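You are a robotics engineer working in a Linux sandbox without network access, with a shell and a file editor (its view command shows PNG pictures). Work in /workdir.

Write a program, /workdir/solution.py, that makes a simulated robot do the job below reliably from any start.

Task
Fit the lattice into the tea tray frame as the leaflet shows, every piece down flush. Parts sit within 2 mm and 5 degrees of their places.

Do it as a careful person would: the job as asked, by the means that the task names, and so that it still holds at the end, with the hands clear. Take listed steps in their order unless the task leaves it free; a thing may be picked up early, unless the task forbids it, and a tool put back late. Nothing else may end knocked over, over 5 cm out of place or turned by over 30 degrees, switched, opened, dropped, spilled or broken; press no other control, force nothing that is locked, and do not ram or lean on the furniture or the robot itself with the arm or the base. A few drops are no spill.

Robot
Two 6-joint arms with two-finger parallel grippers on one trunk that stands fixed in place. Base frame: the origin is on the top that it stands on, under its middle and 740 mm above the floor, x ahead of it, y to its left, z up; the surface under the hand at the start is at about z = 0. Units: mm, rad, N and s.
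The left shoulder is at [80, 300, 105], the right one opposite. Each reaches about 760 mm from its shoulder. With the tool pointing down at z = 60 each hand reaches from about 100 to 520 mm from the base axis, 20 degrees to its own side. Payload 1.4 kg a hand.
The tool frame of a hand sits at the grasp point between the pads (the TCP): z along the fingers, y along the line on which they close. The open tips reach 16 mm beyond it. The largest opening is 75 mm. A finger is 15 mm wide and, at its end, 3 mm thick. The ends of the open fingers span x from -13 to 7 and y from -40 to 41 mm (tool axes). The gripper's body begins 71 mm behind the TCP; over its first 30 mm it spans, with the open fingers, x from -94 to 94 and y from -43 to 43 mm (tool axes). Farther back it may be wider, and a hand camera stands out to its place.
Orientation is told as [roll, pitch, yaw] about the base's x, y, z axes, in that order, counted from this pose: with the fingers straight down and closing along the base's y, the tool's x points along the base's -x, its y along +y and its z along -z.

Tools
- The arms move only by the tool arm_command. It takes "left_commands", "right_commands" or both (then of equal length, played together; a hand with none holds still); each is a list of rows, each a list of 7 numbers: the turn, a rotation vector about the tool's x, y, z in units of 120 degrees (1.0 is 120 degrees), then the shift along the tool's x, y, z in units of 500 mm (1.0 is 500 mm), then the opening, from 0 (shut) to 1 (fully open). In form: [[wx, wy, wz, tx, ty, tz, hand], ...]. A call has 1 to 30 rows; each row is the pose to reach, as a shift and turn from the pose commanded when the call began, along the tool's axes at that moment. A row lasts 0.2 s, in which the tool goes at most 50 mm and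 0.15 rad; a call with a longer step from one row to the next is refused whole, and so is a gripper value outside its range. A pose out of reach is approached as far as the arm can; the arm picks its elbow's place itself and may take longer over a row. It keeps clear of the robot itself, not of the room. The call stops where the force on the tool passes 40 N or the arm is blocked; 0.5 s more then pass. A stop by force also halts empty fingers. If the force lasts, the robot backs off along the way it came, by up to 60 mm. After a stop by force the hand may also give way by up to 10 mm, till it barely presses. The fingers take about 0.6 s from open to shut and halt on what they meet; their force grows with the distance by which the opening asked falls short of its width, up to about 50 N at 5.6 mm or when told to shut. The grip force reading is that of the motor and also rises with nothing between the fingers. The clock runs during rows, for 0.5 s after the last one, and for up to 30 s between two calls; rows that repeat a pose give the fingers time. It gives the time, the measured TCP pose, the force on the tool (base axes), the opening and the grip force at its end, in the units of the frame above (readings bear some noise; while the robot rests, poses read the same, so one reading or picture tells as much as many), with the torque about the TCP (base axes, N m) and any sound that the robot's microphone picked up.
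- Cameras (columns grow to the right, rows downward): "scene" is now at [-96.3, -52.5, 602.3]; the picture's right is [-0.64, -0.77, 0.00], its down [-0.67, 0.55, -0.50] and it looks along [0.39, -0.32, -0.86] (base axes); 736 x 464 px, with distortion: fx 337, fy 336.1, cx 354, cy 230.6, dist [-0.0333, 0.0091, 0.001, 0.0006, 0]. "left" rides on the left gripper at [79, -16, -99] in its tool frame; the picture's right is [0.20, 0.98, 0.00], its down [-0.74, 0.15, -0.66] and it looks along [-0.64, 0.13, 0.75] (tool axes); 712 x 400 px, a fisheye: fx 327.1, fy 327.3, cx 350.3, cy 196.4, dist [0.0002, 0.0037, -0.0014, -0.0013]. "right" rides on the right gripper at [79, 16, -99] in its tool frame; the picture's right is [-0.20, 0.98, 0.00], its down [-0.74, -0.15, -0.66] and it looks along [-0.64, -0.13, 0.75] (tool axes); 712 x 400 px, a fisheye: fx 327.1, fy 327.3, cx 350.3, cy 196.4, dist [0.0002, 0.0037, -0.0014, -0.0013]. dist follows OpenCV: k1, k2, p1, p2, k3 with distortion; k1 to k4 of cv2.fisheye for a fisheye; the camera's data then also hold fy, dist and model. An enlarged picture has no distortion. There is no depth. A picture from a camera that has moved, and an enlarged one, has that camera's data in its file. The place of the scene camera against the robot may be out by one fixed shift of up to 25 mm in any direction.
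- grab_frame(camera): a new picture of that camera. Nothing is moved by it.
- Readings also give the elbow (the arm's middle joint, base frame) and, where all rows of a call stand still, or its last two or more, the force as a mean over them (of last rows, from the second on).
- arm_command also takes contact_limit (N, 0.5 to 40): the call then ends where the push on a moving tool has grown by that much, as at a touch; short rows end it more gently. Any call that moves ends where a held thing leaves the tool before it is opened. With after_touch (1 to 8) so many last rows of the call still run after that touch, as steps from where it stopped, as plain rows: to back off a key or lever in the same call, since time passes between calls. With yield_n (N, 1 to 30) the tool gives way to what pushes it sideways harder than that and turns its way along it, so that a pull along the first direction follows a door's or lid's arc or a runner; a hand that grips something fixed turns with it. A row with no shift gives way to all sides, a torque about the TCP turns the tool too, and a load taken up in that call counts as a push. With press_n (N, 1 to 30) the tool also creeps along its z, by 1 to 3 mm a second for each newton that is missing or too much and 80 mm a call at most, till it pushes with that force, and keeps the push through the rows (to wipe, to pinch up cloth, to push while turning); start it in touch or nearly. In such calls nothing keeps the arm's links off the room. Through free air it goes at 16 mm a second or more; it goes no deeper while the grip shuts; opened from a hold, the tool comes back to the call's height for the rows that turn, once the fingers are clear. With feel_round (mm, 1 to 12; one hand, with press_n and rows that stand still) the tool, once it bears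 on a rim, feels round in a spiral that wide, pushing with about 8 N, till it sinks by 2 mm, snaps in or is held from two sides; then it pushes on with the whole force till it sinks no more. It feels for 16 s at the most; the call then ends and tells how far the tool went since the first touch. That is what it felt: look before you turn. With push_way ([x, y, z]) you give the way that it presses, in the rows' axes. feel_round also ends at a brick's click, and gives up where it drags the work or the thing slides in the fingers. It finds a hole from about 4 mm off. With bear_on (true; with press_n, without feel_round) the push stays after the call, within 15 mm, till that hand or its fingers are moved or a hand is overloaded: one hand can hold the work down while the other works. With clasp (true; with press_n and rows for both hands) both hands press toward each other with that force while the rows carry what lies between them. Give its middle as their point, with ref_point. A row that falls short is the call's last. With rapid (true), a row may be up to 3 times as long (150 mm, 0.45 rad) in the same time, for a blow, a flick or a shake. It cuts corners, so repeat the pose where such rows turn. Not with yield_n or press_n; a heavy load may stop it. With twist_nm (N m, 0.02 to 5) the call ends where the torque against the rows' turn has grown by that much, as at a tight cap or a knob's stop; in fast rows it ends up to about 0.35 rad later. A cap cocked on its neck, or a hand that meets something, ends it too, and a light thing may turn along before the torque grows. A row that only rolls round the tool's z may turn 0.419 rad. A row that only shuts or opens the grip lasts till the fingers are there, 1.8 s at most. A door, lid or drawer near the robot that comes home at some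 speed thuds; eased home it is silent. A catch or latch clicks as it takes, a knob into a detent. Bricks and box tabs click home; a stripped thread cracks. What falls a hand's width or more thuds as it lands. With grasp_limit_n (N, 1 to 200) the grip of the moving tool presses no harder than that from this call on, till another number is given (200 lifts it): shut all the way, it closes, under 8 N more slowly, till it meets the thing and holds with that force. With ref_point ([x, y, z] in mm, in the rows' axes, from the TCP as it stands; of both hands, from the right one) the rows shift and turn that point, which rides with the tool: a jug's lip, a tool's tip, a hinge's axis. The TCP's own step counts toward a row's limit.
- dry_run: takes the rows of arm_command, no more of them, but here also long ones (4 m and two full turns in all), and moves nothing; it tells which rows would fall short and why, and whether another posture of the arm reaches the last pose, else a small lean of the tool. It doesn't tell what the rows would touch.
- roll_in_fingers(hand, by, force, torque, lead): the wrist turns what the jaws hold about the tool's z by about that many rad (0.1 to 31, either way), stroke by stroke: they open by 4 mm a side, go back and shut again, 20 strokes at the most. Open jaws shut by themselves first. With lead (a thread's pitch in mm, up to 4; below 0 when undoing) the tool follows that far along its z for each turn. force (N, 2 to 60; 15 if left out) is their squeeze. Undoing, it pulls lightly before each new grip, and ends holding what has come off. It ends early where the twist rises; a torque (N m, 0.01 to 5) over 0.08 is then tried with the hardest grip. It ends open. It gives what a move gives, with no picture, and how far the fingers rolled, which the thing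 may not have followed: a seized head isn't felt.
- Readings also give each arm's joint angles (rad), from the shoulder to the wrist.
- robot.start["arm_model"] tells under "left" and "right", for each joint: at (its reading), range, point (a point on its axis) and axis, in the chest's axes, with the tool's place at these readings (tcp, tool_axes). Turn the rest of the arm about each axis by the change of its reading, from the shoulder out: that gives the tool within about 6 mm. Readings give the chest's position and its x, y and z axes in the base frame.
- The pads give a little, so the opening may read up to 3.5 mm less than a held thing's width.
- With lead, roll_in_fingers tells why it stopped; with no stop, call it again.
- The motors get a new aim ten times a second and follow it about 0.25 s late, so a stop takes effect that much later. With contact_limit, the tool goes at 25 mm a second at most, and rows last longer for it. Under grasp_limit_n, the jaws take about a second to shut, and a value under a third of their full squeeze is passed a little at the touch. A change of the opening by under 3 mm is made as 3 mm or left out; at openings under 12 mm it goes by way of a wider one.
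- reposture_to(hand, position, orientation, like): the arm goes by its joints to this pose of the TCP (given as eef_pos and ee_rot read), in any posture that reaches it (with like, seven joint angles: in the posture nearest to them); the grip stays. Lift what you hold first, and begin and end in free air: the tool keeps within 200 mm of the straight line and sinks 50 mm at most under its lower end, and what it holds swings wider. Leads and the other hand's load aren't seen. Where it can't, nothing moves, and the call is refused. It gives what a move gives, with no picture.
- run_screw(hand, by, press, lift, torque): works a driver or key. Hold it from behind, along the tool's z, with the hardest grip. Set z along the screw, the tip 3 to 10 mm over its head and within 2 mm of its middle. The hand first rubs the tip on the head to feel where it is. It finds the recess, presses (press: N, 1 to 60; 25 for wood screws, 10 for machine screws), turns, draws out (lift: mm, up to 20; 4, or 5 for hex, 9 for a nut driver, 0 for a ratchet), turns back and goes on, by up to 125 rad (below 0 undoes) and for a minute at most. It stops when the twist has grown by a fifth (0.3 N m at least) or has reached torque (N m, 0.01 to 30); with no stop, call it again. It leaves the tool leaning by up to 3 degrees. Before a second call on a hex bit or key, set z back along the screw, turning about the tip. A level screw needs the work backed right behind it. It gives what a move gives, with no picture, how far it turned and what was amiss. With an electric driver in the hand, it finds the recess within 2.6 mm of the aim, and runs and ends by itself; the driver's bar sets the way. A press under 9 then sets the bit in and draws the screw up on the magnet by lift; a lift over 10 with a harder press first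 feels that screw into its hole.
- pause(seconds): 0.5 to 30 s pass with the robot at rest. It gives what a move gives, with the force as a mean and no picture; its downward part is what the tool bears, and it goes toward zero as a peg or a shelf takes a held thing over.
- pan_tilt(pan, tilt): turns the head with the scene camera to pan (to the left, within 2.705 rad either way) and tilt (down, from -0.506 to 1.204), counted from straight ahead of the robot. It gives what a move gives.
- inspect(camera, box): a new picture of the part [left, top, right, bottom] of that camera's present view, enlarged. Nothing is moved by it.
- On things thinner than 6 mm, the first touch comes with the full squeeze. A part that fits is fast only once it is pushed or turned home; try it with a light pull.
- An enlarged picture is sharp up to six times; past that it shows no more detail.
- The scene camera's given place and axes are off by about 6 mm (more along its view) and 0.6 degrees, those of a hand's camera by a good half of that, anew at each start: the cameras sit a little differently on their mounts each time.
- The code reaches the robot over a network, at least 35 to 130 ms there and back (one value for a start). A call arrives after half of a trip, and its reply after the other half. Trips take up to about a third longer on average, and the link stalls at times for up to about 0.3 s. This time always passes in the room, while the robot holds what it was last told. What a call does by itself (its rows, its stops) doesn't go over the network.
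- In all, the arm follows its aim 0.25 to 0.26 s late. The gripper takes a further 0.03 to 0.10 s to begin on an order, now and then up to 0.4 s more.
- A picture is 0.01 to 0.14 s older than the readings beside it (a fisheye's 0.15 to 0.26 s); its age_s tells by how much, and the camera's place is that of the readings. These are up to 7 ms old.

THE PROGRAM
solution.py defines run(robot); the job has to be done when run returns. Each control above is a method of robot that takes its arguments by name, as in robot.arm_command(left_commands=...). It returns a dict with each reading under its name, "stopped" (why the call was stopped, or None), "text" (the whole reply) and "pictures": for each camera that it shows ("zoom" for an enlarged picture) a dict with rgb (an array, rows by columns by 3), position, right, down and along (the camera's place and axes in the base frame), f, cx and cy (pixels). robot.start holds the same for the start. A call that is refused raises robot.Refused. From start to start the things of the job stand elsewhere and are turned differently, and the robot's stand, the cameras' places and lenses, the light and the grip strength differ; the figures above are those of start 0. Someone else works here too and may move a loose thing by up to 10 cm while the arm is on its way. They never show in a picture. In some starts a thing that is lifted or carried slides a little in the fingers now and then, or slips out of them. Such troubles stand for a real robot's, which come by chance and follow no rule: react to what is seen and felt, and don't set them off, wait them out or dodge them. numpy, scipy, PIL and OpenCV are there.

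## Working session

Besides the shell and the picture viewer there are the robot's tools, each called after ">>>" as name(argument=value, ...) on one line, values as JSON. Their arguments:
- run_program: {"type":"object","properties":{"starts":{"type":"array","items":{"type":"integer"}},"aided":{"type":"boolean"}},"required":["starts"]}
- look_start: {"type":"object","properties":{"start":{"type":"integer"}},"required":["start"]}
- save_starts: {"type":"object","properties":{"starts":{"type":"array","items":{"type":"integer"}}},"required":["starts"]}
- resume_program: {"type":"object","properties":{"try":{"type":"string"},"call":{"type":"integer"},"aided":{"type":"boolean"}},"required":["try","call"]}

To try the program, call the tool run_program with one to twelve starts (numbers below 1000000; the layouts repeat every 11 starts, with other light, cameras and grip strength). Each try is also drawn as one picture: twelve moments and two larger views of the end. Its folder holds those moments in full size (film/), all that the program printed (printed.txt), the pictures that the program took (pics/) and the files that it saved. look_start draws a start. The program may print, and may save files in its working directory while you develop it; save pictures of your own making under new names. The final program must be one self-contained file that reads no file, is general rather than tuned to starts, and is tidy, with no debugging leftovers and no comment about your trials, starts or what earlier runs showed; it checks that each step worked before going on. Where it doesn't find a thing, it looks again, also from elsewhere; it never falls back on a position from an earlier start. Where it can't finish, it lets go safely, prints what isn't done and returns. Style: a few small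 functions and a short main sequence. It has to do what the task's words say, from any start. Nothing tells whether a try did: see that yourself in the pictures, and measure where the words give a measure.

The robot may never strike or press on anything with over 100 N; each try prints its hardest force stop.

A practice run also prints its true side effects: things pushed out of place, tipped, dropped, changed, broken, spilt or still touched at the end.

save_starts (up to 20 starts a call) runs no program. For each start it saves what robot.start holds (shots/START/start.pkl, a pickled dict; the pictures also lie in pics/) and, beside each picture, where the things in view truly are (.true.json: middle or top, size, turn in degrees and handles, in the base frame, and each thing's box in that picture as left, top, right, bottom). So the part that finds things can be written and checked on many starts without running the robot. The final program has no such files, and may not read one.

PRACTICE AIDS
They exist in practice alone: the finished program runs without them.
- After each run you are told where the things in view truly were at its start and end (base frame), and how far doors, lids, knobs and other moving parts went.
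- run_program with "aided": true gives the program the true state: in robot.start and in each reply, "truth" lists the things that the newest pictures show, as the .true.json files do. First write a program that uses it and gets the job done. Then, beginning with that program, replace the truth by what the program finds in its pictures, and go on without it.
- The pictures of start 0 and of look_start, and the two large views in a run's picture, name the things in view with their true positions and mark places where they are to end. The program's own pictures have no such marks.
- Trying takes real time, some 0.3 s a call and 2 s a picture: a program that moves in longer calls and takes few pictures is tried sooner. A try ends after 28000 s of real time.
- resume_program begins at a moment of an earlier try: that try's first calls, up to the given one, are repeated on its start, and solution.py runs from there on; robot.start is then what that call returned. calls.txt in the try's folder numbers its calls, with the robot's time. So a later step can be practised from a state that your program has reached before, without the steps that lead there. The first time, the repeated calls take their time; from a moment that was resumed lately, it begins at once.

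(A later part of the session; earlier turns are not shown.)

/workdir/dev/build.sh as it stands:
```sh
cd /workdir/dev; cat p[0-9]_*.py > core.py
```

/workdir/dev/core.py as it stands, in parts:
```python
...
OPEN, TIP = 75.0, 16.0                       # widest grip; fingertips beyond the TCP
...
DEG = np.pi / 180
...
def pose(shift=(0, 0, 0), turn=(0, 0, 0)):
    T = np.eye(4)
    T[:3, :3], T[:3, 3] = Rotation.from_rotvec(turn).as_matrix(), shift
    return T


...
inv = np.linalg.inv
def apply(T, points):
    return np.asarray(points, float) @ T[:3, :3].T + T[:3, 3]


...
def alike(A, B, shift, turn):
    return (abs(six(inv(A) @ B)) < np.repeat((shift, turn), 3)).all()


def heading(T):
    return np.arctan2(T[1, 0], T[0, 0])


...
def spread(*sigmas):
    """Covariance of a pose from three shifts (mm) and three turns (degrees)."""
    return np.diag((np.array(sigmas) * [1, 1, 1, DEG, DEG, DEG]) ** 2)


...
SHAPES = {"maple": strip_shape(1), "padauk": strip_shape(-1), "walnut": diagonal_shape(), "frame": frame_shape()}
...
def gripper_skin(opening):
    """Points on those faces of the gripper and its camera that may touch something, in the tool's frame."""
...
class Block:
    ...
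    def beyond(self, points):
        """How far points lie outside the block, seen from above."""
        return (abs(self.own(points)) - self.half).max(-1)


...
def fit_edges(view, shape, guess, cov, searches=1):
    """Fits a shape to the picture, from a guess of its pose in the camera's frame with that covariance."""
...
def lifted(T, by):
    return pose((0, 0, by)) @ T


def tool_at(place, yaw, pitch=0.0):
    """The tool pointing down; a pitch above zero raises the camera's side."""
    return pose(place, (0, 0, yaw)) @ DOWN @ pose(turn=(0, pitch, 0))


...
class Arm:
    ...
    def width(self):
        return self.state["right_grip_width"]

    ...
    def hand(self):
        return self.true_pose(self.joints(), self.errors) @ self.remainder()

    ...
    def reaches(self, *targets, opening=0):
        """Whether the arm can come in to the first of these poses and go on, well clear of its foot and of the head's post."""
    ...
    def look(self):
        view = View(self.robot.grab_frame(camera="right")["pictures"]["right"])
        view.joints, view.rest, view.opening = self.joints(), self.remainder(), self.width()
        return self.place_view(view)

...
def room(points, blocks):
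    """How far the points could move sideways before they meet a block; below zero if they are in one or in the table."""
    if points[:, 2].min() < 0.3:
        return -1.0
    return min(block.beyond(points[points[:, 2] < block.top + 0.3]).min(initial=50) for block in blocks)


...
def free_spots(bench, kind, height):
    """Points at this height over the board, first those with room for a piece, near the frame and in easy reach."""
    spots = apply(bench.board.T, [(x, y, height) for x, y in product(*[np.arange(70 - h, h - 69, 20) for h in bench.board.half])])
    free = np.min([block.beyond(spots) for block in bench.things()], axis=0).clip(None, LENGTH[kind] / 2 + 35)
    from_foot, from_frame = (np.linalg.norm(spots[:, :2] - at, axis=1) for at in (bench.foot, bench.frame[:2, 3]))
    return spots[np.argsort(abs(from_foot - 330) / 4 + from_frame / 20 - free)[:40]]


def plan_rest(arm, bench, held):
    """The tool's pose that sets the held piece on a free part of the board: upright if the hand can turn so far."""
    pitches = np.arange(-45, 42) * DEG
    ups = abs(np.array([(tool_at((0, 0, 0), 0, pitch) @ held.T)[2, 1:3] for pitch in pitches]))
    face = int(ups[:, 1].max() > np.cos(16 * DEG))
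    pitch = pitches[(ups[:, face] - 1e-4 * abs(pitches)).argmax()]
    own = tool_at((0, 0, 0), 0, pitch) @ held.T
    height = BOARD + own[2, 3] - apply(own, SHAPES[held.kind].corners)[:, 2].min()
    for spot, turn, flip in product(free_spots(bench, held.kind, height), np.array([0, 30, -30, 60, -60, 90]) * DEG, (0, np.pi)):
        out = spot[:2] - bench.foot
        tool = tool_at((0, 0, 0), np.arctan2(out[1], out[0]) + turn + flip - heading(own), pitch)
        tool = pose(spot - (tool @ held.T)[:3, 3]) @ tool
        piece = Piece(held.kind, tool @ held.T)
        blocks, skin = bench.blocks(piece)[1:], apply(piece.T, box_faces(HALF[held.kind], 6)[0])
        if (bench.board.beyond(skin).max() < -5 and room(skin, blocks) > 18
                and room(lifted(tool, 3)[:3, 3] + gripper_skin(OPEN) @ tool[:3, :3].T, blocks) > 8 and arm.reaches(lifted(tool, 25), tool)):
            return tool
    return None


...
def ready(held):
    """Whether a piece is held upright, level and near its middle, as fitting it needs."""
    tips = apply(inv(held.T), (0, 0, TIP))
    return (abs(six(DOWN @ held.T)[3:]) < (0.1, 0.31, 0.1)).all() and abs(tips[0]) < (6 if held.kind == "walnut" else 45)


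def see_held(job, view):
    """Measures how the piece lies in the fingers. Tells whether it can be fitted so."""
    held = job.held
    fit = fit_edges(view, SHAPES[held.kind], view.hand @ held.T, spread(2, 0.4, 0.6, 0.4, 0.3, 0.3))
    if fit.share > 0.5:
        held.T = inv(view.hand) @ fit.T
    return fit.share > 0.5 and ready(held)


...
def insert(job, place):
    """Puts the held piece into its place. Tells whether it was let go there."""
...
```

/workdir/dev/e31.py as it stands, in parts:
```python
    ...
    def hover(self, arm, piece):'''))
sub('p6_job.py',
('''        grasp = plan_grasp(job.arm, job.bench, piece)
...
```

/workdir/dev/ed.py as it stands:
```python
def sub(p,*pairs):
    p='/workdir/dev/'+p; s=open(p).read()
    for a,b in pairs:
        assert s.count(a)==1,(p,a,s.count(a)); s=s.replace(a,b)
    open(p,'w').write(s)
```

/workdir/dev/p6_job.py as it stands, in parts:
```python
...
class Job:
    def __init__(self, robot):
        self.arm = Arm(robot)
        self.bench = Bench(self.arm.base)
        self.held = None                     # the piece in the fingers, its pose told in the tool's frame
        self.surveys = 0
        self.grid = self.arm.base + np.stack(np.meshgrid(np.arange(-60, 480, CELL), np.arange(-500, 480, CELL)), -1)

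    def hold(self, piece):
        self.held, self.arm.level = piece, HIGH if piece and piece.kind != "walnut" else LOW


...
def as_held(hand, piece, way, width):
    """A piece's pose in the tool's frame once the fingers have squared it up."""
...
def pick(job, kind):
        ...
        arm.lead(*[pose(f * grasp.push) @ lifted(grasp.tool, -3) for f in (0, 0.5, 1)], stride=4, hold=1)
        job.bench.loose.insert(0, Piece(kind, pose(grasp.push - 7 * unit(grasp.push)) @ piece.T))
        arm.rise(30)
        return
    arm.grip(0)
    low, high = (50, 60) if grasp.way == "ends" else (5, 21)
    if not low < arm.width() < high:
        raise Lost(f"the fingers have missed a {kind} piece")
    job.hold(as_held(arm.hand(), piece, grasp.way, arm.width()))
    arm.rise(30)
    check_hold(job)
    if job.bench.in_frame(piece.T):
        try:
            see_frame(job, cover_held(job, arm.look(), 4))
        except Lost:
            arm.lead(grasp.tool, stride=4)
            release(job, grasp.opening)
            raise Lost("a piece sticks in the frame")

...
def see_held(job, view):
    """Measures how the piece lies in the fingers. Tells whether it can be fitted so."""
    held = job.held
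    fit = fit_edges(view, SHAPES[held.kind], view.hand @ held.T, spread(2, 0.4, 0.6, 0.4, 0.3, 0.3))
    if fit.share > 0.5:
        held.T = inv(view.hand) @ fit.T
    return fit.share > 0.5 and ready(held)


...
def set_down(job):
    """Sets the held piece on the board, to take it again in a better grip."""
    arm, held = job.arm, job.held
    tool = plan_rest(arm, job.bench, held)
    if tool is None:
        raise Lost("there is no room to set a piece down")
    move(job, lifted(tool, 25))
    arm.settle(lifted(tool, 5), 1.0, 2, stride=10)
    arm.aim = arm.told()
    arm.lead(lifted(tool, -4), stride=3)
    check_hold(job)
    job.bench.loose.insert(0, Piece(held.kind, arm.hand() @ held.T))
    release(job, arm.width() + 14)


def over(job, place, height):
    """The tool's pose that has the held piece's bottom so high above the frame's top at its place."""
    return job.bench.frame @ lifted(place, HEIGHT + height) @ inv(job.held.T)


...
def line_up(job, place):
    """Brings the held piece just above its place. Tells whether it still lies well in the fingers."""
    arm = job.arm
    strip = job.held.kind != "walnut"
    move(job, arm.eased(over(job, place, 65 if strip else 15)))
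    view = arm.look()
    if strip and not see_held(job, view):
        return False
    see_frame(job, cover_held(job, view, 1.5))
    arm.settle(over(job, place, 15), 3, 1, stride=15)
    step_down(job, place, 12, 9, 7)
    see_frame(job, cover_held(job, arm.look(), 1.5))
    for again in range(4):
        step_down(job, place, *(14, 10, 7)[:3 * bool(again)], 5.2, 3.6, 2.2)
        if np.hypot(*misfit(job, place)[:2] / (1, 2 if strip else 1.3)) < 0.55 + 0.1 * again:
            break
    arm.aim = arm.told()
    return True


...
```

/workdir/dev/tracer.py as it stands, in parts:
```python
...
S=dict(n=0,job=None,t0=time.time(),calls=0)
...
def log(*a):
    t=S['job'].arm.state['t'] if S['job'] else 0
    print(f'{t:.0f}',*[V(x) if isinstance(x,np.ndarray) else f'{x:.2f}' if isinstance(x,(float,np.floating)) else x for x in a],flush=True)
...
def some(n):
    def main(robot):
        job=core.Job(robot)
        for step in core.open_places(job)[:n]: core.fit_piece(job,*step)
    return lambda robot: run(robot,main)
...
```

```bash
cd /workdir/dev && python - <<'E'
from ed import sub
import glob
f=[p for p in sorted(glob.glob('p[1-6]_*.py')) if 'def plan_rest' in open(p).read()][0]
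sub(f,('''def plan_rest(arm, bench, held):
    """The tool's pose that sets the held piece on a free part of the board: upright if the hand can turn so far."""
''','''def resting_places(bench, held, origin, height):
    """Where to set a piece down: roomy spots, then where it was taken from. Each with a yaw and the room that it needs."""
    for spot, turn in product(free_spots(bench, held.kind, height), (0, 30, -30, 60, -60, 90)):
        yield spot, np.arctan2(*(spot[:2] - bench.foot)[::-1]) + turn * DEG, True
    yield np.r_[origin[:2, 3], height], heading(origin), False


def plan_rest(arm, bench, held, origin):
    """The tool's pose that sets the held piece on a free part of the board: upright if the hand can turn so far."""
'''),
('''    for spot, turn, flip in product(free_spots(bench, held.kind, height), np.array([0, 30, -30, 60, -60, 90]) * DEG, (0, np.pi)):
        out = spot[:2] - bench.foot
        tool = tool_at((0, 0, 0), np.arctan2(out[1], out[0]) + turn + flip - heading(own), pitch)
''','''    for (spot, yaw, roomy), flip in product(resting_places(bench, held, origin, height), (0, np.pi)):
        tool = tool_at((0, 0, 0), yaw + flip - heading(own), pitch)
'''),
('''        if (bench.board.beyond(skin).max() < -5 and room(skin, blocks) > 18
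                and room(lifted(tool, 3)[:3, 3] + gripper_skin(OPEN) @ tool[:3, :3].T, blocks) > 8 and arm.reaches(lifted(tool, 25), tool)):
            return tool
''','''        hand = apply(lifted(tool, 3), gripper_skin(OPEN if roomy else arm.width() + 14))
        spare = bench.board.beyond(skin).max() < -5 and room(skin, blocks) > 18 and room(hand, blocks) > 8
        if (spare if roomy else room(np.vstack([skin, hand]), blocks) > 0) and arm.reaches(lifted(tool, 25), tool):
            return tool
'''),
('''roomy spots, then where it was taken from. Each with a yaw and the room that it needs."""''','''place, yaw and whether to ask for spare room. Where it was taken from comes last."""'''))
sub('p6_job.py',
('''        self.surveys = 0
''','''        self.origin = None                   # where that piece was taken from
        self.surveys = 0
'''),
('''    job.hold(as_held(arm.hand(), piece, grasp.way, arm.width()))
''','''    job.hold(as_held(arm.hand(), piece, grasp.way, arm.width()))
    job.origin = piece.T
'''),
('plan_rest(arm, job.bench, held)','plan_rest(arm, job.bench, held, job.origin)'),
('''    """Measures how the piece lies in the fingers. Tells whether it can be fitted so."""
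    held = job.held
    fit = fit_edges(view, SHAPES[held.kind], view.hand @ held.T, spread(2, 0.4, 0.6, 0.4, 0.3, 0.3))
''','''    """Measures how the piece lies in the fingers, where a strip may have tilted. Tells whether it can be fitted so."""
    held = job.held
    fit = tilted = fit_edges(view, SHAPES[held.kind], view.hand @ held.T, spread(2, 0.4, 0.6, 0.4, 0.3, 0.3))
    for tilt in () if held.kind == "walnut" else (10, 3):
        tilted = fit_edges(view, SHAPES[held.kind], tilted.T, spread(2, 0.4, tilt / 5, 0.4, tilt, 0.3), 3)
    if tilted.share > fit.share + 0.07:
        fit = tilted
'''),
('''    if strip and not see_held(job, view):
''','''    if strip and not (see_held(job, view) and arm.reaches(over(job, place, 15), over(job, place, 0))):
'''))
E
sh build.sh; cat tracer.py | cut -c1-260; cat sum.sh
```

```text
"""dev wrapper: logs and draws what core does"""
import resource,sys,time,traceback,copy; sys.path.insert(0,'/workdir/dev')
import core; from dbg import *
np.set_printoptions(precision=1,suppress=True,linewidth=200)
S=dict(n=0,job=None,t0=time.time(),calls=0)
def V(x): return '['+' '.join(f'{v:.1f}' for v in x)+']'
def log(*a):
    t=S['job'].arm.state['t'] if S['job'] else 0
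    print(f'{t:.0f}',*[V(x) if isinstance(x,np.ndarray) else f'{x:.2f}' if isinstance(x,(float,np.floating)) else x for x in a],flush=True)
def tr(T): return S.get('off',np.eye(4))@T
def P(T):
    T=tr(T); return f"({T[0,3]:.0f},{T[1,3]:.0f},{T[2,3]:.0f} y{heading(T)/DEG:.0f} p{np.degrees(np.arcsin(np.clip(T[2,0],-1,1))):.0f} r{np.degrees(np.arctan2(T[2,1],T[2,2])):.0f})"
def wrap(name,after=None,before=None,obj=core):
    f=getattr(obj,name)
    def g(*a,**k):
        if before: before(*a,**k)
        r=f(*a,**k)
        if after: after(r,*a,**k)
        return r
    setattr(obj,name,g)
def save(view,items,tag):
    im=bgr(view,1.5)
    for sh,T in items:
        cov=view.covers; view.covers=cov[:2]; draw(im,view,sh,T,s=1.5); view.covers=cov
    cv2.imwrite(f"d{S['n']:03d}_{tag}.jpg",im); S['n']+=1; return S['n']-1
def slim(v):
    return dict(rgb=v.rgb.astype(np.uint8),**{k:x for k,x in v.__dict__.items() if k not in('rgb','tones','surfaces','seen')})
def fat(d):
    v=View(dict(rgb=d['rgb'],f=1,cx=0,cy=0,right=(1,0,0),down=(0,1,0),along=(0,0,1),position=(0,0,0))); v.__dict__.update({k:x for k,x in d.items() if k!='rgb'}); return v
def keep(tag,view,**k):
    b=S['job'].bench
    with open('rec.pkl','ab') as f: pickle.dump(dict(tag=tag,n=S['n']-1,view=slim(view),board=b.board,frame=b.frame,seated=list(b.seated),off=S.get('off'),truth=S.get('truth'),**k),f)
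def records(run,tag=None):
    with open(f'/workdir/runs/{run}/rec.pkl','rb') as f:
        while True:
            try: r=pickle.load(f)
            except EOFError: return
            if tag in(None,r['tag']): r['view']=fat(r['view']); yield r
def truth(kind=None): return [t for t in S.get('truth',[]) if kind is None or t['name'].startswith(kind)]
def nearest(kind,T):
    U=truth(kind); return min(U,key=lambda u:np.linalg.norm(np.subtract(u['centre'],tr(T)[:3,3]))) if U else None
def near(kind,T):
    u=nearest(kind,T); return '' if not u else "TRUE({:.0f},{:.0f},{:.0f} y{:.0f} t{})".format(*u['centre'],u['yaw'],u['tilt'])
def dump(job,name):
    j=copy.copy(job); j.arm=copy.copy(job.arm); j.arm.robot=None; j.arm.state={k:v for k,v in job.arm.state.items() if k not in('pictures',)}
    j.bench=copy.copy(job.bench); j.bench.loose=[Piece(p.kind,p.T) for p in job.bench.loose]
    pickle.dump((j,S.get('off')),open(name,'wb'))
def proxy(robot):
    class R:
        def __getattr__(s,k): return getattr(robot,k)
        def grab_frame(s,**k):
            r=robot.grab_frame(**k); S['truth']=r.get('truth',[]); S['calls']+=1; return r
        def arm_command(s,**k):
            r=robot.arm_command(**k); S['calls']+=1
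            if r['stopped'] or 'out of reach' in r['text']: log('STOP',r['stopped'],'at',P(tcp(r)@DOWN),np.array(r['right_joint angles']),'rows',len(list(k.values())[0]),'' if r['stopped'] else r['text'][-150:].replace('\n','|'))
            elif 'thud' in r['text'] or 'heard' in r['text']: log('SOUND',r['text'][-100:].replace('\n',' | '))
            return r
        def dry_run(s,**k):
            S['dry']=S.get('dry',0)+1; S['calls']+=1; r=robot.dry_run(**k); S['drytext']=r['text']; return r
    return R()
def install():
    sys.stdout=open('out.txt','w')
    J=core.Job.__init__
    def init(self,robot):
        if 'resume' in S:
            j,S['off']=pickle.load(open(S['resume'],'rb')); self.__dict__.update(j.__dict__); self.arm.robot=proxy(robot); self.arm.level=LOW; self.bench.loose=[Piece(p.kind,p.T) for p in self.bench.loose]
        else: J(self,proxy(robot))
        S['job']=self
    core.Job.__init__=init
    def cal(r,job,views):
        S['off']=pose((320,-300,32))@inv(job.bench.frame); log('cal',S.pop('si'),job.bench.frame[:3,3],job.arm.errors[13:16])
    wrap('calibrate',cal)
    wrap('sightings',lambda r,v,*a:S.setdefault('si',[]).append(len(r)))
    def sv(r,job):
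        old=S.get('old',[]); new=[p for p in job.bench.loose if not any(np.linalg.norm((p.T-T)[:3,3])<5 for T in old)]
        if not old: new=[p for p in new if not p.upright() or abs(p.T[2,0])>.1]
        S['old']=[p.T for p in job.bench.loose]; log('survey',len(job.bench.loose),*[p.kind[0]+P(p.T) for p in new],'frame',P(job.bench.frame))
    def sb(job):
        if job.surveys>=S.get('most',7): raise KeyboardInterrupt
    wrap('survey',sv,sb)
    def fe(r,view,shape,guess,cov,searches=1): S['fit']=(view,shape,r)
    wrap('fit_edges',fe)
    wrap('colour_share',lambda r,views,kind,T:S.update(cs=(views[-1],T,r)))
    sp=core.see_piece
    def see_piece(job,piece):
        b=piece.T
        try: sp(job,piece)
        finally:
            v,T,r=S['cs']; n=save(v,[(SHAPES[piece.kind],inv(v.camera)@T)],'piece'); keep('piece',v,kind=piece.kind,T=T,guess=b); log('see',n,piece.kind[0],P(b),'->',P(piece.T),r,len(piece.views),near(piece.kind,T))
    core.see_piece=see_piece
    def pg(g,arm,bench,piece,before=None):
        if g is None: log('plan NONE',P(piece.T),'dry',S.pop('dry',0))
        elif g.cost>8 or g.way=='shove': log('plan',g.way,P(g.tool@DOWN),f'open {g.opening:.0f} cost {g.cost:.0f} push {np.linalg.norm(g.push):.0f} dry',S.pop('dry',0))
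    wrap('plan_grasp',pg)
    wrap('as_held',lambda r,hand,piece,way,w:log('got w',w,deg(six(DOWN@r.T))[[0,2,4]]))
    wrap('plan_rest',lambda r,arm,bench,held:log('rest',None if r is None else P(r@DOWN)+' piece '+P(r@held.T)))
    def sh(r,job,view):
        f=S['fit'][2]; n=save(view,[(SHAPES[job.held.kind],f.T)],'held'); keep('held',view,kind=job.held.kind,guess=S['hg'],T=job.held.T)
        W=view.camera@f.T; u=nearest(job.held.kind,W); d=None if not u else tr(W)[:3,:3].T@(u['centre']-tr(W)[:3,3])
        log('held' if r else 'held BAD',n,f'{f.share:.2f}/{f.count}',deg(six(DOWN@inv(view.hand)@f.T)),*([] if not u else ['true-',d,'t',u['tilt'],'SLID'*bool(abs(d[2])>3 or 2<abs(min(u['tilt'],180-u['tilt'])-abs(np.degrees(np.arcsin(W[2,0])))))]))
    wrap('see_held',sh,lambda job,view:S.update(hg=job.held.T))
    sf=core.see_frame
    def see_frame(job,view):
        b=job.bench.frame
        try: sf(job,view)
        finally:
            _,shp,f=S['fit']; d=deg(six(inv(b)@job.bench.frame))
            if f.share<.9 or abs(d[:3]).max()>5: log('frame?',save(view,[(shp,f.T)],'frame'),f.share,f.count,d)
    core.see_frame=see_frame
    wrap('step_down',lambda r,job,place,*h:h[-1]<3 and S['ln'].append(V(misfit(job,place)[:2])))
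    wrap('line_up',lambda r,job,place:r and log('lined',*S['ln']),lambda job,place:S.update(ln=[]))
    def ch(job):
        if S.get('sink') is not None and job.held: S['sunk']=deg(misfit(job,S['sink']))
    wrap('check_hold',None,ch)
    wrap('sink_diagonal',lambda r,job,place:(S.update(sink=None),log('sunk' if r else 'ON LATTICE',S['sunk'])),lambda job,place:S.update(sink=place))
    def pe(r,view,kind,seat):
        n=save(view,[(SHAPES[kind],inv(view.camera)@seat)],'seat'); keep('seat',view,kind=kind,seat=seat); S.setdefault('se',[]).extend([n,r])
    wrap('end_heights',pe)
    wrap('measure_seat',lambda r,job,kind,place:log('seat',r,*S.pop('se',[]),near(kind,job.bench.frame@place)))
    def gr(r,arm,op,**k):
        if S.get('drop') is not None: S['drop'].append(f"w{arm.width():.0f}/z{apply(arm.hand(),gripper_skin(WIDTH))[:,2].min()-S['job'].bench.frame[2,3]:.1f}")
    wrap('grip',gr,obj=core.Arm)
    wrap('drop_strip',lambda r,*a:log('drop' if len(S['drop'])<4 else 'drop AGAIN',*S.pop('drop')),lambda *a:S.update(drop=[]))
    wrap('press',None,lambda *a:log('PRESS'))
    def fp(r,job,kind,place):
        n=len(job.bench.seated); dump(job,f'state{n}.pkl'); log('DONE' if r else 'FAILED',kind,n,'call',S['calls'],'real',round(time.time()-S['t0']),'MB',resource.getrusage(resource.RUSAGE_SELF).ru_maxrss//1024)
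    wrap('fit_piece',fp)
def some(n):
    def main(robot):
        job=core.Job(robot)
        for step in core.open_places(job)[:n]: core.fit_piece(job,*step)
    return lambda robot: run(robot,main)
def run(robot,main=None):
    install()
    try: (main or core.run)(robot)
    except (Exception,KeyboardInterrupt) as e: print('Error',''.join(traceback.format_exc().splitlines(True)[-7:]) if not isinstance(e,KeyboardInterrupt) else 'too many surveys')
    if S.get('off') is not None:
        S['job'].arm.robot.grab_frame(camera='scene'); check()
    sys.stdout.flush()
def check():
    U=truth(); bad=[]; t=truth('tea')
    if not t: return
    F=pose((*t[0]['centre'][:2],32),(0,0,((t[0]['yaw']+45)%90-45)*DEG))
    for kind,place in core.places():
        T=F@place; c=[u for u in U if u['name'].startswith(kind) and np.linalg.norm(u['centre']-T[:3,3])<2.3 and abs(np.sin(u['yaw']*DEG-heading(T)))<.07]
        if not c: bad.append(kind[0]+P(inv(S['off'])@T))
    if U: log('VERDICT','ok' if not bad else f'missing {len(bad)}',*bad[:3])
for d in /workdir/runs/$1_start*; do echo -n "== ${d##*start}: "; grep -E "DONE|FAILED|Look|LATT|PRESS|NONE|BAD|SLID|STOP|SOUND|Error|All |Not |VERDICT|frame\?|shove|AGAIN" $d/out.txt | cut -c1-${2:-130} | awk '/DONE/{printf "%s%s ",substr($3,1,1),$4; next}{printf "\n   %s ",$0}' | head -${3:-24}; echo; done
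```

```bash
cd /workdir && sed -i "s/lambda r,arm,bench,held:log('rest'/lambda r,arm,bench,held,origin:log('rest'/; s/f=S\['fit'\]\[2\]; n=save(view,\[(SHAPES\[job.held.kind\],f.T)\],'held')/f=copy.copy(S['fit'][2]); f.T=view.hand@job.held.T; n=save(view,[(SHAPES[job.held.kind],f.T)],'held')/" dev/tracer.py && cat > solution.py <<'E'
import sys; sys.path.insert(0,'/workdir/dev')
from tracer import *
import tracer,core
tilts=[23,10,-10,-14,16,6,-5]+[0]*30
ap,ah,fs=core.approach,core.as_held,core.free_spots
def approach(job,kind):
    piece,g=ap(job,kind); t=tilts.pop(0); C=pose((0,0,10))
    S['R']=C@pose(turn=(0,t*DEG,0))@inv(C); g.tool=g.tool@S['R']; log('TILT',t); return piece,g
core.approach=approach
core.as_held=lambda hand,*a: ah(hand@inv(S['R']),*a)
core.free_spots=lambda bench,kind,h: fs(bench,kind,h) if kind=='walnut' else []
run=some(6)
E
```

```text
(no output)
```

>>> run_program(starts=[86,79,78], aided=true)

```text
start 86: the program ran to its end; ended at 559 s after 379 calls; force stops 0; side effects: none; picture: runs/051_start86/film.png
truly, at the start (base frame, mm): tea tray frame middle [320.0, -300.0, 21.0], turned -90.0 degrees; maple lattice strip middle [323.0, 17.0, 18.0], turned -180.0 degrees; maple lattice strip middle [280.0, -5.0, 18.0], turned 0.0 degrees; maple lattice strip middle [365.0, -49.0, 18.0], turned -177.0 degrees; padauk lattice strip middle [280.0, -550.0, 18.0], turned 0.0 degrees; padauk lattice strip middle [280.0, -595.0, 18.0], turned 0.0 degrees; padauk lattice strip middle [280.0, -640.0, 18.0], turned 0.0 degrees; walnut diagonal middle [205.0, -95.0, 18.0], turned 0.0 degrees; walnut diagonal middle [145.0, -296.0, 14.0], turned -26.0 degrees; walnut diagonal middle [80.0, -473.0, 9.0], turned -105.0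 degrees; walnut diagonal middle [205.0, -460.0, 18.0], turned 0.0 degrees; walnut diagonal middle [295.0, -95.0, 18.0], turned 0.0 degrees; walnut diagonal middle [295.0, -140.0, 18.0], turned 0.0 degrees; walnut diagonal middle [277.0, -712.0, 5.0], turned -6.0 degrees; walnut diagonal middle [295.0, -460.0, 18.0], turned 0.0 degrees; mdf backing board middle [430.0, 250.0, 9.0], turned -90.0 degrees
truly, at the end (base frame, mm): tea tray frame middle [320.0, -300.0, 21.0], turned -90.0 degrees; maple lattice strip middle [269.0, -300.0, 23.0], turned 90.0 degrees; maple lattice strip middle [320.0, -300.0, 23.0], turned 90.0 degrees; maple lattice strip middle [371.0, -300.0, 23.0], turned 90.0 degrees; padauk lattice strip middle [320.0, -249.0, 23.0], turned 0.0 degrees; padauk lattice strip middle [320.0, -300.0, 23.0], turned 0.0 degrees; padauk lattice strip middle [320.0, -351.0, 23.0], turned 0.0 degrees; walnut diagonal middle [205.0, -95.0, 18.0], turned 0.0 degrees; walnut diagonal middle [145.0, -296.0, 14.0], turned -27.0 degrees; walnut diagonal middle [80.0, -473.0, 9.0], turned -105.0 degrees; walnut diagonal middle [205.0, -460.0, 18.0], turned 0.0 degrees; walnut diagonal middle [295.0, -95.0, 18.0], turned 0.0 degrees; walnut diagonal middle [295.0, -140.0, 18.0], turned 0.0 degrees; walnut diagonal middle [277.0, -712.0, 5.0], turned -6.0 degrees; walnut diagonal middle [295.0, -460.0, 18.0], turned 0.0 degrees; mdf backing board middle [430.0, 250.0, 9.0], turned -90.0 degrees

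start 79: the program ran to its end; ended at 370 s after 210 calls; force stops 0; side effects: lattice low2 is still touched; picture: runs/051_start79/film.png
truly, at the start (base frame, mm): tea tray frame middle [320.0, -300.0, 21.0], turned -90.0 degrees; maple lattice strip middle [361.0, 42.0, 18.0], turned -176.0 degrees; maple lattice strip middle [280.0, -5.0, 18.0], turned 0.0 degrees; maple lattice strip middle [323.0, -48.0, 18.0], turned -4.0 degrees; padauk lattice strip middle [344.0, -570.0, 18.0], turned 1.0 degrees; padauk lattice strip middle [280.0, -595.0, 18.0], turned 0.0 degrees; padauk lattice strip middle [304.0, -692.0, 18.0], turned -162.0 degrees; walnut diagonal middle [155.0, -110.0, 16.0], turned 3.0 degrees; walnut diagonal middle [148.0, -209.0, 10.0], turned -50.0 degrees; walnut diagonal middle [182.0, -469.0, 18.0], turned -53.0 degrees; walnut diagonal middle [70.0, -472.0, 9.0], turned -135.0 degrees; walnut diagonal middle [295.0, -95.0, 18.0], turned 0.0 degrees; walnut diagonal middle [295.0, -140.0, 18.0], turned 0.0 degrees; walnut diagonal middle [295.0, -505.0, 18.0], turned 0.0 degrees; walnut diagonal middle [295.0, -460.0, 18.0], turned 0.0 degrees; mdf backing board middle [430.0, 250.0, 9.0], turned -90.0 degrees
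truly, at the end (base frame, mm): tea tray frame middle [320.0, -300.0, 21.0], turned -90.0 degrees; maple lattice strip middle [361.0, 42.0, 18.0], turned -176.0 degrees; maple lattice strip middle [280.0, -5.0, 18.0], turned 0.0 degrees; maple lattice strip middle [198.0, -509.0, 142.0], turned -144.0 degrees; padauk lattice strip middle [344.0, -570.0, 18.0], turned 1.0 degrees; padauk lattice strip middle [280.0, -595.0, 18.0], turned 0.0 degrees; padauk lattice strip middle [304.0, -692.0, 18.0], turned -162.0 degrees; walnut diagonal middle [155.0, -110.0, 16.0], turned 3.0 degrees; walnut diagonal middle [148.0, -209.0, 10.0], turned -50.0 degrees; walnut diagonal middle [182.0, -469.0, 18.0], turned -53.0 degrees; walnut diagonal middle [70.0, -472.0, 9.0], turned -135.0 degrees; walnut diagonal middle [295.0, -95.0, 18.0], turned 0.0 degrees; walnut diagonal middle [295.0, -140.0, 18.0], turned 0.0 degrees; walnut diagonal middle [295.0, -505.0, 18.0], turned 0.0 degrees; walnut diagonal middle [295.0, -460.0, 18.0], turned 0.0 degrees; mdf backing board middle [430.0, 250.0, 9.0], turned -90.0 degrees

start 78: the program ran to its end; ended at 407 s after 285 calls; force stops 0; side effects: none; picture: runs/051_start78/film.png
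truly, at the start (base frame, mm): tea tray frame middle [320.0, -300.0, 21.0], turned -90.0 degrees; maple lattice strip middle [280.0, 40.0, 18.0], turned 0.0 degrees; maple lattice strip middle [280.0, -5.0, 18.0], turned 0.0 degrees; maple lattice strip middle [280.0, -50.0, 18.0], turned 0.0 degrees; padauk lattice strip middle [280.0, -550.0, 18.0], turned 0.0 degrees; padauk lattice strip middle [365.0, -590.0, 18.0], turned -9.0 degrees; padauk lattice strip middle [280.0, -640.0, 18.0], turned 0.0 degrees; walnut diagonal middle [145.0, -93.0, 14.0], turned -30.0 degrees; walnut diagonal middle [151.0, -178.0, 15.0], turned -161.0 degrees; walnut diagonal middle [259.0, -503.0, 18.0], turned 23.0 degrees; walnut diagonal middle [166.0, -503.0, 18.0], turned 8.0 degrees; walnut diagonal middle [295.0, -95.0, 18.0], turned 0.0 degrees; walnut diagonal middle [295.0, -140.0, 18.0], turned 0.0 degrees; walnut diagonal middle [353.0, -714.0, 10.0], turned -122.0 degrees; walnut diagonal middle [295.0, -460.0, 18.0], turned 0.0 degrees; mdf backing board middle [430.0, 250.0, 9.0], turned -90.0 degrees
truly, at the end (base frame, mm): tea tray frame middle [320.0, -300.0, 21.0], turned -90.0 degrees; maple lattice strip middle [371.0, -300.0, 23.0], turned 90.0 degrees; maple lattice strip middle [269.0, -300.0, 23.0], turned -90.0 degrees; maple lattice strip middle [320.0, -300.0, 23.0], turned 90.0 degrees; padauk lattice strip middle [320.0, -300.0, 23.0], turned 0.0 degrees; padauk lattice strip middle [320.0, -351.0, 23.0], turned 0.0 degrees; padauk lattice strip middle [320.0, -249.0, 23.0], turned 0.0 degrees; walnut diagonal middle [145.0, -93.0, 14.0], turned -30.0 degrees; walnut diagonal middle [151.0, -178.0, 15.0], turned -160.0 degrees; walnut diagonal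 middle [259.0, -503.0, 18.0], turned 23.0 degrees; walnut diagonal middle [166.0, -503.0, 18.0], turned 8.0 degrees; walnut diagonal middle [295.0, -95.0, 18.0], turned 0.0 degrees; walnut diagonal middle [295.0, -140.0, 18.0], turned 0.0 degrees; walnut diagonal middle [354.0, -714.0, 10.0], turned -122.0 degrees; walnut diagonal middle [295.0, -460.0, 18.0], turned 0.0 degrees; mdf backing board middle [430.0, 250.0, 9.0], turned -90.0 degrees
```

```bash
cd /workdir && for d in runs/049_start*; do echo == $d; grep -E "TILT|held|rest|Look|DONE|FAILED|STOP|SOUND|Error|AGAIN|cal|PRESS" $d/out.txt | sed -E 's/ (real|MB) [0-9]+//g; s/true- .* t / t/' | cut -c1-110 | awk '/TILT/{printf "\n"}{printf "%s; ",$0}'; echo; done
```

```text
== runs/049_start*
grep: runs/049_start*/out.txt: No such file or directory
```

```bash
cd /workdir && cat > dev/ts.sh <<'E'
for d in /workdir/runs/$1_start*; do echo == ${d##*start}; grep -E "TILT|held|rest|Look|DONE|FAILED|STOP|SOUND|Error|AGAIN|cal |PRESS" $d/out.txt | sed -E 's/ (real|MB|call) [0-9]+//g; s/true- .* t / t/' | cut -c1-110 | awk '/TILT/{printf "\n"}{printf "%s; ",$0}' | cut -c1-600; echo; done
E
sh dev/ts.sh 051
```

```text
== 78
47 cal [9, 14, 14] [315.8 -303.6 32.0] [-2.3 1.1 2.4]; 
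77 TILT 23; 94 held 3 0.59/145 [10.6 0.2 -11.7 -0.2 -17.1 -0.3]  t23 SLID; 133 DONE maple 1; 
140 TILT 10; 155 held 7 0.59/133 [10.4 0.1 -10.1 -0.1 -8.4 -0.3]  t10 ; 186 DONE maple 2; 
194 TILT -10; 209 held 11 0.89/131 [11.1 0.0 -12.1 0.1 8.3 0.1]  t10 ; 240 DONE maple 3; 
247 TILT -14; 262 held 15 0.67/91 [11.0 0.1 -9.5 -0.1 11.8 0.2]  t14 SLID; 308 DONE padauk 4; 
312 TILT 16; 324 held 19 0.85/84 [11.1 -0.3 -10.3 -0.3 -12.2 -0.1]  t16 SLID; 353 DONE padauk 5; 
356 TILT 6; 369 held 23 0.89/83 [10.0 -0.2 -10.3 -0.3 -5.7 0.1]  t6 ; 406 DONE padauk 6; 

== 79
47 cal [8, 13, 14] [321.3 -303.0 32.0] [-1.8 1.5 0.1]; 
78 TILT 23; 93 held BAD 3 0.82/136 [10.0 -0.4 -9.9 0.0 -20.7 -0.4]  t22 SLID; 93 rest None; Looking again: there is no room to set a piece down.; 123 rest None; Looking again: there is no room to set a piece down.; 170 rest None; Looking again: there is no room to set a piece down.; 215 rest None; Looking again: there is no room to set a piece down.; 261 rest None; Looking again: there is no room to set a piece down.; 307 rest None; Looking again: there is no room to set a piece down.; 354 rest None; Looking again: there is no room to set a piece down.; Error too many surveys; 

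== 86
46 cal [6, 14, 14] [299.3 -303.3 32.0] [-4.0 -0.6 8.1]; 
77 TILT 23; 84 STOP None at (382,-27,29 y2 p-17 r7) [0.6 0.9 0.0 1.0 1.5 1.3 0.5] rows 3 of: [1.396, -0.175]|chest positio; 94 held 3 0.82/135 [-1.2 -0.1 -9.5 -0.3 -17.4 -0.1]  t23 ; 132 DONE maple 1; 
139 TILT 10; 156 held 9 0.68/133 [9.6 -0.1 -11.1 -0.2 -10.5 -0.1]  t10 ; 194 DONE maple 2; 
201 TILT -10; 215 held 13 0.78/132 [11.8 0.2 -13.4 -0.3 7.4 0.2]  t10 SLID; 255 DONE maple 3; 
262 TILT -14; 274 held 17 0.79/90 [9.9 0.2 -12.2 0.1 12.1 0.3]  t14 SLID; 313 DONE padauk 4; 
317 TILT 16; 333 held 21 0.68/80 [13.7 -0.2 -10.2 -0.0 -13.2 -0.2]  t16 SLID; 394 drop AGAIN w12/z3.9 w8/z0.8 w13/z0.9 w8/z3.5 w13/z3.4 w8/z3.1 w22/z3.0; Looking again: a padauk piece has not gone into its place.; 
453 TILT 6; 465 held 28 0.91/87 [11.0 -0.3 -13.6 -0.2 0.7 -0.2]  t6 ; 504 DONE padauk 5; 
508 TILT -5; 520 held 32 0.87/85 [10.2 0.0 -11.3 0.2 2.6 0.3]  t4 SLID; 559 DONE padauk 6; 
```

```bash
cd /workdir/dev && python - <<'E'
from ed import sub
sub('p6_job.py',
('''    view = arm.look()
    if strip and not (see_held(job, view) and arm.reaches(over(job, place, 15), over(job, place, 0))):
        return False
''','''    view, as_taken = arm.look(), job.held.T
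    if strip and not (see_held(job, view) and arm.reaches(over(job, place, 15), over(job, place, 0))):
        job.held.T = as_taken                # set down like this, a tilted strip turns level again on the board
        return False
'''))
E
sh build.sh; cd ..; sed -i 's/^tilts=.*/tilts=[23,0,-22,0,0,24,0]+[0]*30/; s/run=some(6)/run=some(4)/' solution.py; sed -i 's/^run=some(4)/rd=core.ready\ncore.ready=lambda h: rd(h) and abs(six(DOWN@h.T)[4])<0.2\nrun=some(4)/' solution.py; cat solution.py | tail -5
```

```text
core.as_held=lambda hand,*a: ah(hand@inv(S['R']),*a)
core.free_spots=lambda bench,kind,h: fs(bench,kind,h) if kind=='walnut' else []
rd=core.ready
core.ready=lambda h: rd(h) and abs(six(DOWN@h.T)[4])<0.2
run=some(4)
```

>>> run_program(starts=[79,75], aided=true)

```text
start 79: the program ran to its end; ended at 421 s after 274 calls; force stops 0; side effects: none; picture: runs/052_start79/film.png
truly, at the start (base frame, mm): tea tray frame middle [320.0, -300.0, 21.0], turned -90.0 degrees; maple lattice strip middle [361.0, 42.0, 18.0], turned -176.0 degrees; maple lattice strip middle [280.0, -5.0, 18.0], turned 0.0 degrees; maple lattice strip middle [323.0, -48.0, 18.0], turned -4.0 degrees; padauk lattice strip middle [344.0, -570.0, 18.0], turned 1.0 degrees; padauk lattice strip middle [280.0, -595.0, 18.0], turned 0.0 degrees; padauk lattice strip middle [304.0, -692.0, 18.0], turned -162.0 degrees; walnut diagonal middle [155.0, -110.0, 16.0], turned 3.0 degrees; walnut diagonal middle [148.0, -209.0, 10.0], turned -50.0 degrees; walnut diagonal middle [182.0, -469.0, 18.0], turned -53.0 degrees; walnut diagonal middle [70.0, -472.0, 9.0], turned -135.0 degrees; walnut diagonal middle [295.0, -95.0, 18.0], turned 0.0 degrees;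 walnut diagonal middle [295.0, -140.0, 18.0], turned 0.0 degrees; walnut diagonal middle [295.0, -505.0, 18.0], turned 0.0 degrees; walnut diagonal middle [295.0, -460.0, 18.0], turned 0.0 degrees; mdf backing board middle [430.0, 250.0, 9.0], turned -90.0 degrees
truly, at the end (base frame, mm): tea tray frame middle [359.0, -273.0, 20.0], turned -91.0 degrees; maple lattice strip middle [308.0, -272.0, 23.0], turned 89.0 degrees; maple lattice strip middle [359.0, -273.0, 23.0], turned -91.0 degrees; maple lattice strip middle [410.0, -274.0, 23.0], turned -91.0 degrees; padauk lattice strip middle [360.0, -222.0, 23.0], turned -1.0 degrees; padauk lattice strip middle [280.0, -595.0, 18.0], turned 0.0 degrees; padauk lattice strip middle [304.0, -692.0, 18.0], turned -162.0 degrees; walnut diagonal middle [154.0, -110.0, 16.0], turned 3.0 degrees; walnut diagonal middle [148.0, -210.0, 9.0], turned -51.0 degrees; walnut diagonal middle [182.0, -469.0, 18.0], turned -53.0 degrees; walnut diagonal middle [70.0, -472.0, 9.0], turned -135.0 degrees; walnut diagonal middle [295.0, -95.0, 18.0], turned 0.0 degrees; walnut diagonal middle [295.0, -140.0, 18.0], turned 0.0 degrees; walnut diagonal middle [295.0, -505.0, 18.0], turned 0.0 degrees; walnut diagonal middle [295.0, -460.0, 18.0], turned 0.0 degrees; lattice tray job board middle [320.0, -300.0, 5.0], turned -90.0 degrees

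start 75: the program ran to its end; ended at 462 s after 309 calls; force stops 0; side effects: none; picture: runs/052_start75/film.png
truly, at the start (base frame, mm): tea tray frame middle [320.0, -300.0, 21.0], turned -90.0 degrees; maple lattice strip middle [323.0, 17.0, 18.0], turned -180.0 degrees; maple lattice strip middle [280.0, -5.0, 18.0], turned 0.0 degrees; maple lattice strip middle [365.0, -49.0, 18.0], turned -177.0 degrees; padauk lattice strip middle [280.0, -550.0, 18.0], turned 0.0 degrees; padauk lattice strip middle [280.0, -595.0, 18.0], turned 0.0 degrees; padauk lattice strip middle [280.0, -640.0, 18.0], turned 0.0 degrees; walnut diagonal middle [205.0, -95.0, 18.0], turned 0.0 degrees; walnut diagonal middle [145.0, -296.0, 14.0], turned -26.0 degrees; walnut diagonal middle [80.0, -473.0, 9.0], turned -105.0 degrees; walnut diagonal middle [205.0, -460.0, 18.0], turned 0.0 degrees; walnut diagonal middle [295.0, -95.0, 18.0], turned 0.0 degrees; walnut diagonal middle [295.0, -140.0, 18.0], turned 0.0 degrees; walnut diagonal middle [277.0, -712.0, 5.0], turned -6.0 degrees; walnut diagonal middle [295.0, -460.0, 18.0], turned 0.0 degrees; mdf backing board middle [430.0, 250.0, 9.0], turned -90.0 degrees
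truly, at the end (base frame, mm): tea tray frame middle [320.0, -300.0, 21.0], turned -90.0 degrees; maple lattice strip middle [269.0, -300.0, 23.0], turned 90.0 degrees; maple lattice strip middle [320.0, -300.0, 23.0], turned -90.0 degrees; maple lattice strip middle [371.0, -300.0, 23.0], turned -90.0 degrees; padauk lattice strip middle [280.0, -550.0, 18.0], turned 0.0 degrees; padauk lattice strip middle [280.0, -595.0, 18.0], turned 0.0 degrees; padauk lattice strip middle [320.0, -249.0, 23.0], turned 0.0 degrees; walnut diagonal middle [205.0, -95.0, 18.0], turned 0.0 degrees; walnut diagonal middle [145.0, -296.0, 14.0], turned -27.0 degrees; walnut diagonal middle [80.0, -473.0, 9.0], turned -105.0 degrees; walnut diagonal middle [205.0, -460.0, 18.0], turned 0.0 degrees; walnut diagonal middle [295.0, -95.0, 18.0], turned 0.0 degrees; walnut diagonal middle [295.0, -140.0, 18.0], turned 0.0 degrees; walnut diagonal middle [277.0, -712.0, 5.0], turned -6.0 degrees; walnut diagonal middle [295.0, -460.0, 18.0], turned 0.0 degrees; lattice tray job board middle [320.0, -300.0, 5.0], turned -90.0 degrees
```

```bash
cd /workdir && sh dev/ts.sh 052
```

```text
== 75
48 cal [6, 14, 14] [300.1 -303.5 32.0] [-1.2 -2.5 3.1]; 
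79 TILT 23; 84 STOP None at (388,-24,30 y2 p-16 r8) [0.6 0.9 0.0 0.9 1.4 1.3 0.5] rows 4 of: [1.396, -0.175]|chest positio; 87 STOP None at (385,-27,46 y2 p-15 r8) [0.6 0.9 0.0 1.0 1.5 1.3 0.5] rows 4 of: [1.396, -0.175]|chest positio; 88 STOP None at (385,-26,92 y3 p-10 r12) [0.6 0.8 0.0 1.0 1.5 1.3 0.5] rows 12 of: [1.571, -0.175]|chest posit; Looking again: the arm was stopped on its way.; 138 held BAD 3 0.66/150 [-7.9 0.7 -8.3 -0.1 -11.6 -0.2]  t23 SLID; 138 rest (371,-48,28 y3 p5 r0) piece (365,-48,19 y3 p-0 r0); 
154 TILT 0; 170 held 5 0.75/129 [10.7 0.2 -9.6 -0.1 -0.1 0.0]  t0 ; 204 DONE maple 1; 
211 TILT -22; 229 held BAD 9 0.85/142 [9.7 0.3 -15.3 0.1 20.9 0.2]  t23 ; 229 rest (271,-4,30 y-0 p0 r0) piece (280,-4,18 y-0 p-0 r0); 
246 TILT 0; 262 held 11 0.83/128 [10.6 0.0 -10.2 0.2 -0.2 -0.1]  t0 ; 294 DONE maple 2; 
303 TILT 0; 322 held 15 0.82/130 [10.1 0.1 -10.4 0.1 -0.2 -0.1]  t1 ; 368 DONE maple 3; 
375 TILT 24; 392 held BAD 19 0.59/87 [8.8 0.2 -12.3 -0.1 -14.1 -0.3]  t24 SLID; 392 rest (271,-641,30 y-0 p0 r0) piece (281,-641,18 y-0 p-0 r0); 
406 TILT 0; 420 held 21 0.91/86 [10.3 0.2 -10.4 -0.2 -0.3 -0.1]  t1 ; 461 DONE padauk 4; 

== 79
Looking again: the frame is not seen clearly.; 86 STOP None at (358,-273,95 y3 p-15 r3) [0.1 0.5 0.0 1.4 1.5 1.5 0.0] rows 16  of: [2.094, -2.094]|chest posi; 96 cal [8, 12, 12, 7, 12, 12] [360.7 -276.8 32.0] [-1.9 1.4 -0.0]; 
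126 TILT 23; 142 held BAD 3 0.82/135 [10.0 -0.4 -9.4 0.2 -21.6 -0.3]  t22 SLID; 142 rest (270,-74,30 y-3 p0 r0) piece (280,-75,19 y-3 p0 r0); 
157 TILT 0; 172 held 5 0.89/126 [10.9 -0.0 -11.5 0.0 -0.3 -0.2]  t0 ; 204 DONE maple 1; 
210 TILT -22; 227 held BAD 9 0.90/137 [9.9 0.2 -15.1 0.2 20.2 0.2]  t22 SLID; 227 rest (226,-33,30 y1 p0 r0) piece (236,-33,18 y1 p-0 r0); 
242 TILT 0; 256 held 11 0.90/126 [10.0 0.0 -10.6 -0.1 -0.3 -0.3]  t1 ; 289 DONE maple 2; 
295 TILT 0; 310 held 15 0.92/128 [10.0 -0.0 -11.3 -0.2 -0.0 -0.3]  t1 ; 340 DONE maple 3; 
348 TILT 24; 353 STOP None at (304,-592,36 y4 p-21 r-1) [-0.6 0.9 0.0 1.0 1.5 1.8 -0.6] rows 4  of: [0.175, -1.396]|chest p; 362 held BAD 19 0.70/88 [14.4 0.2 -16.7 0.1 -13.3 -0.4]  t24 SLID; 362 rest (299,-598,35 y2 p3 r0) piece (310,-598,18 y2 p-0 r0); 
376 TILT 0; 390 held 21 0.81/85 [11.2 0.1 -10.4 -0.0 -0.2 -0.1]  t0 ; 421 DONE padauk 4; 
```

```bash
cd /workdir/dev && python - <<'E'
from ed import sub
sub('p6_job.py',
('''    view, as_taken = arm.look(), job.held.T
''','''    view = arm.look()
'''),
('''        job.held.T = as_taken                # set down like this, a tilted strip turns level again on the board
''',''),
('''    """Measures how the piece lies in the fingers, where a strip may have tilted. Tells whether it can be fitted so."""
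''','''    """Measures how the piece lies in the fingers, and tells whether it can be fitted so.

    A strip that has tilted far keeps its pose as it was taken: set down like that, it turns level again on the board.
    """
'''),
('''    if fit.share > 0.5:
        held.T = inv(view.hand) @ fit.T
    return fit.share > 0.5 and ready(held)
''','''    if fit.share < 0.5 or not alike(view.hand @ held.T, fit.T, 20, 0.15):
        return False
    held.T = inv(view.hand) @ fit.T
    return ready(held)
'''))
E
sh build.sh; diff core_v1.py core.py | grep '^>' | cut -c1-170; cp core.py ../solution.py; cd ..
```

```text
>         """Finds the arm's errors and the frame's pose from fits of the frame and sightings of the fingertips."""
>             if tips:
>                 out.append((apply(on_hand, np.median(tips, 0)) - FINGERTIPS) / 0.3)
>     """Rough poses of squares of wood like the frame, the likeliest first. Errors of the arm make it seem larger."""
>     matches = [match_bars(wood, size, size, np.arange(-45, 45, 2) * DEG) for size in 2 * OUTER * np.array([1, 1.08, 1.18])]
>     contrast, yaws = max(matches, key=lambda match: match[0].max())
> def resting_places(bench, held, origin, height):
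>     """Where to set a piece down: place, yaw and whether to ask for spare room. Where it was taken from comes last."""
>     for spot, turn in product(free_spots(bench, held.kind, height), (0, 30, -30, 60, -60, 90)):
>         yield spot, np.arctan2(*(spot[:2] - bench.foot)[::-1]) + turn * DEG, True
>     yield np.r_[origin[:2, 3], height], heading(origin), False
> 
> 
> def plan_rest(arm, bench, held, origin):
>     for (spot, yaw, roomy), flip in product(resting_places(bench, held, origin, height), (0, np.pi)):
>         tool = tool_at((0, 0, 0), yaw + flip - heading(own), pitch)
>         hand = apply(lifted(tool, 3), gripper_skin(OPEN if roomy else arm.width() + 14))
>         spare = bench.board.beyond(skin).max() < -5 and room(skin, blocks) > 18 and room(hand, blocks) > 8
>         if (spare if roomy else room(np.vstack([skin, hand]), blocks) > 0) and arm.reaches(lifted(tool, 25), tool):
>         self.origin = None                   # where that piece was taken from
>     return [(view, fit) for view, fit in fits if fit.share > 0.8 and fit.count > 140]
>     frame, views = arm.calibrate(seen, tips, frame), list(views)
>     for sigmas, near in (((4, 4, 4, 1.5, 1.5, 1.5), 2), ((2, 2, 2, 0.7, 0.7, 0.7), 3)):
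>         seen = sightings([arm.place_view(view) for view in views], shape, frame, sigmas, 1)
>         if len(seen) < 2 * near or sum(view in views[-4:] for view, _ in seen) < near:
>             arm.errors[:] = 0
>             raise Lost("the frame is not seen clearly")
>         frame = arm.calibrate(seen, tips, frame)
>     job.bench.frame = frame
>     job.origin = piece.T
>     """Measures how the piece lies in the fingers, and tells whether it can be fitted so.
> 
>     A strip that has tilted far keeps its pose as it was taken: set down like that, it turns level again on the board.
>     """
>     fit = tilted = fit_edges(view, SHAPES[held.kind], view.hand @ held.T, spread(2, 0.4, 0.6, 0.4, 0.3, 0.3))
>     for tilt in () if held.kind == "walnut" else (10, 3):
>         tilted = fit_edges(view, SHAPES[held.kind], tilted.T, spread(2, 0.4, tilt / 5, 0.4, tilt, 0.3), 3)
>     if tilted.share > fit.share + 0.07:
>         fit = tilted
>     if fit.share < 0.5 or not alike(view.hand @ held.T, fit.T, 20, 0.15):
>         return False
>     held.T = inv(view.hand) @ fit.T
>     return ready(held)
>     tool = plan_rest(arm, job.bench, held, job.origin)
>     if strip and not (see_held(job, view) and arm.reaches(over(job, place, 15), over(job, place, 0))):
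```

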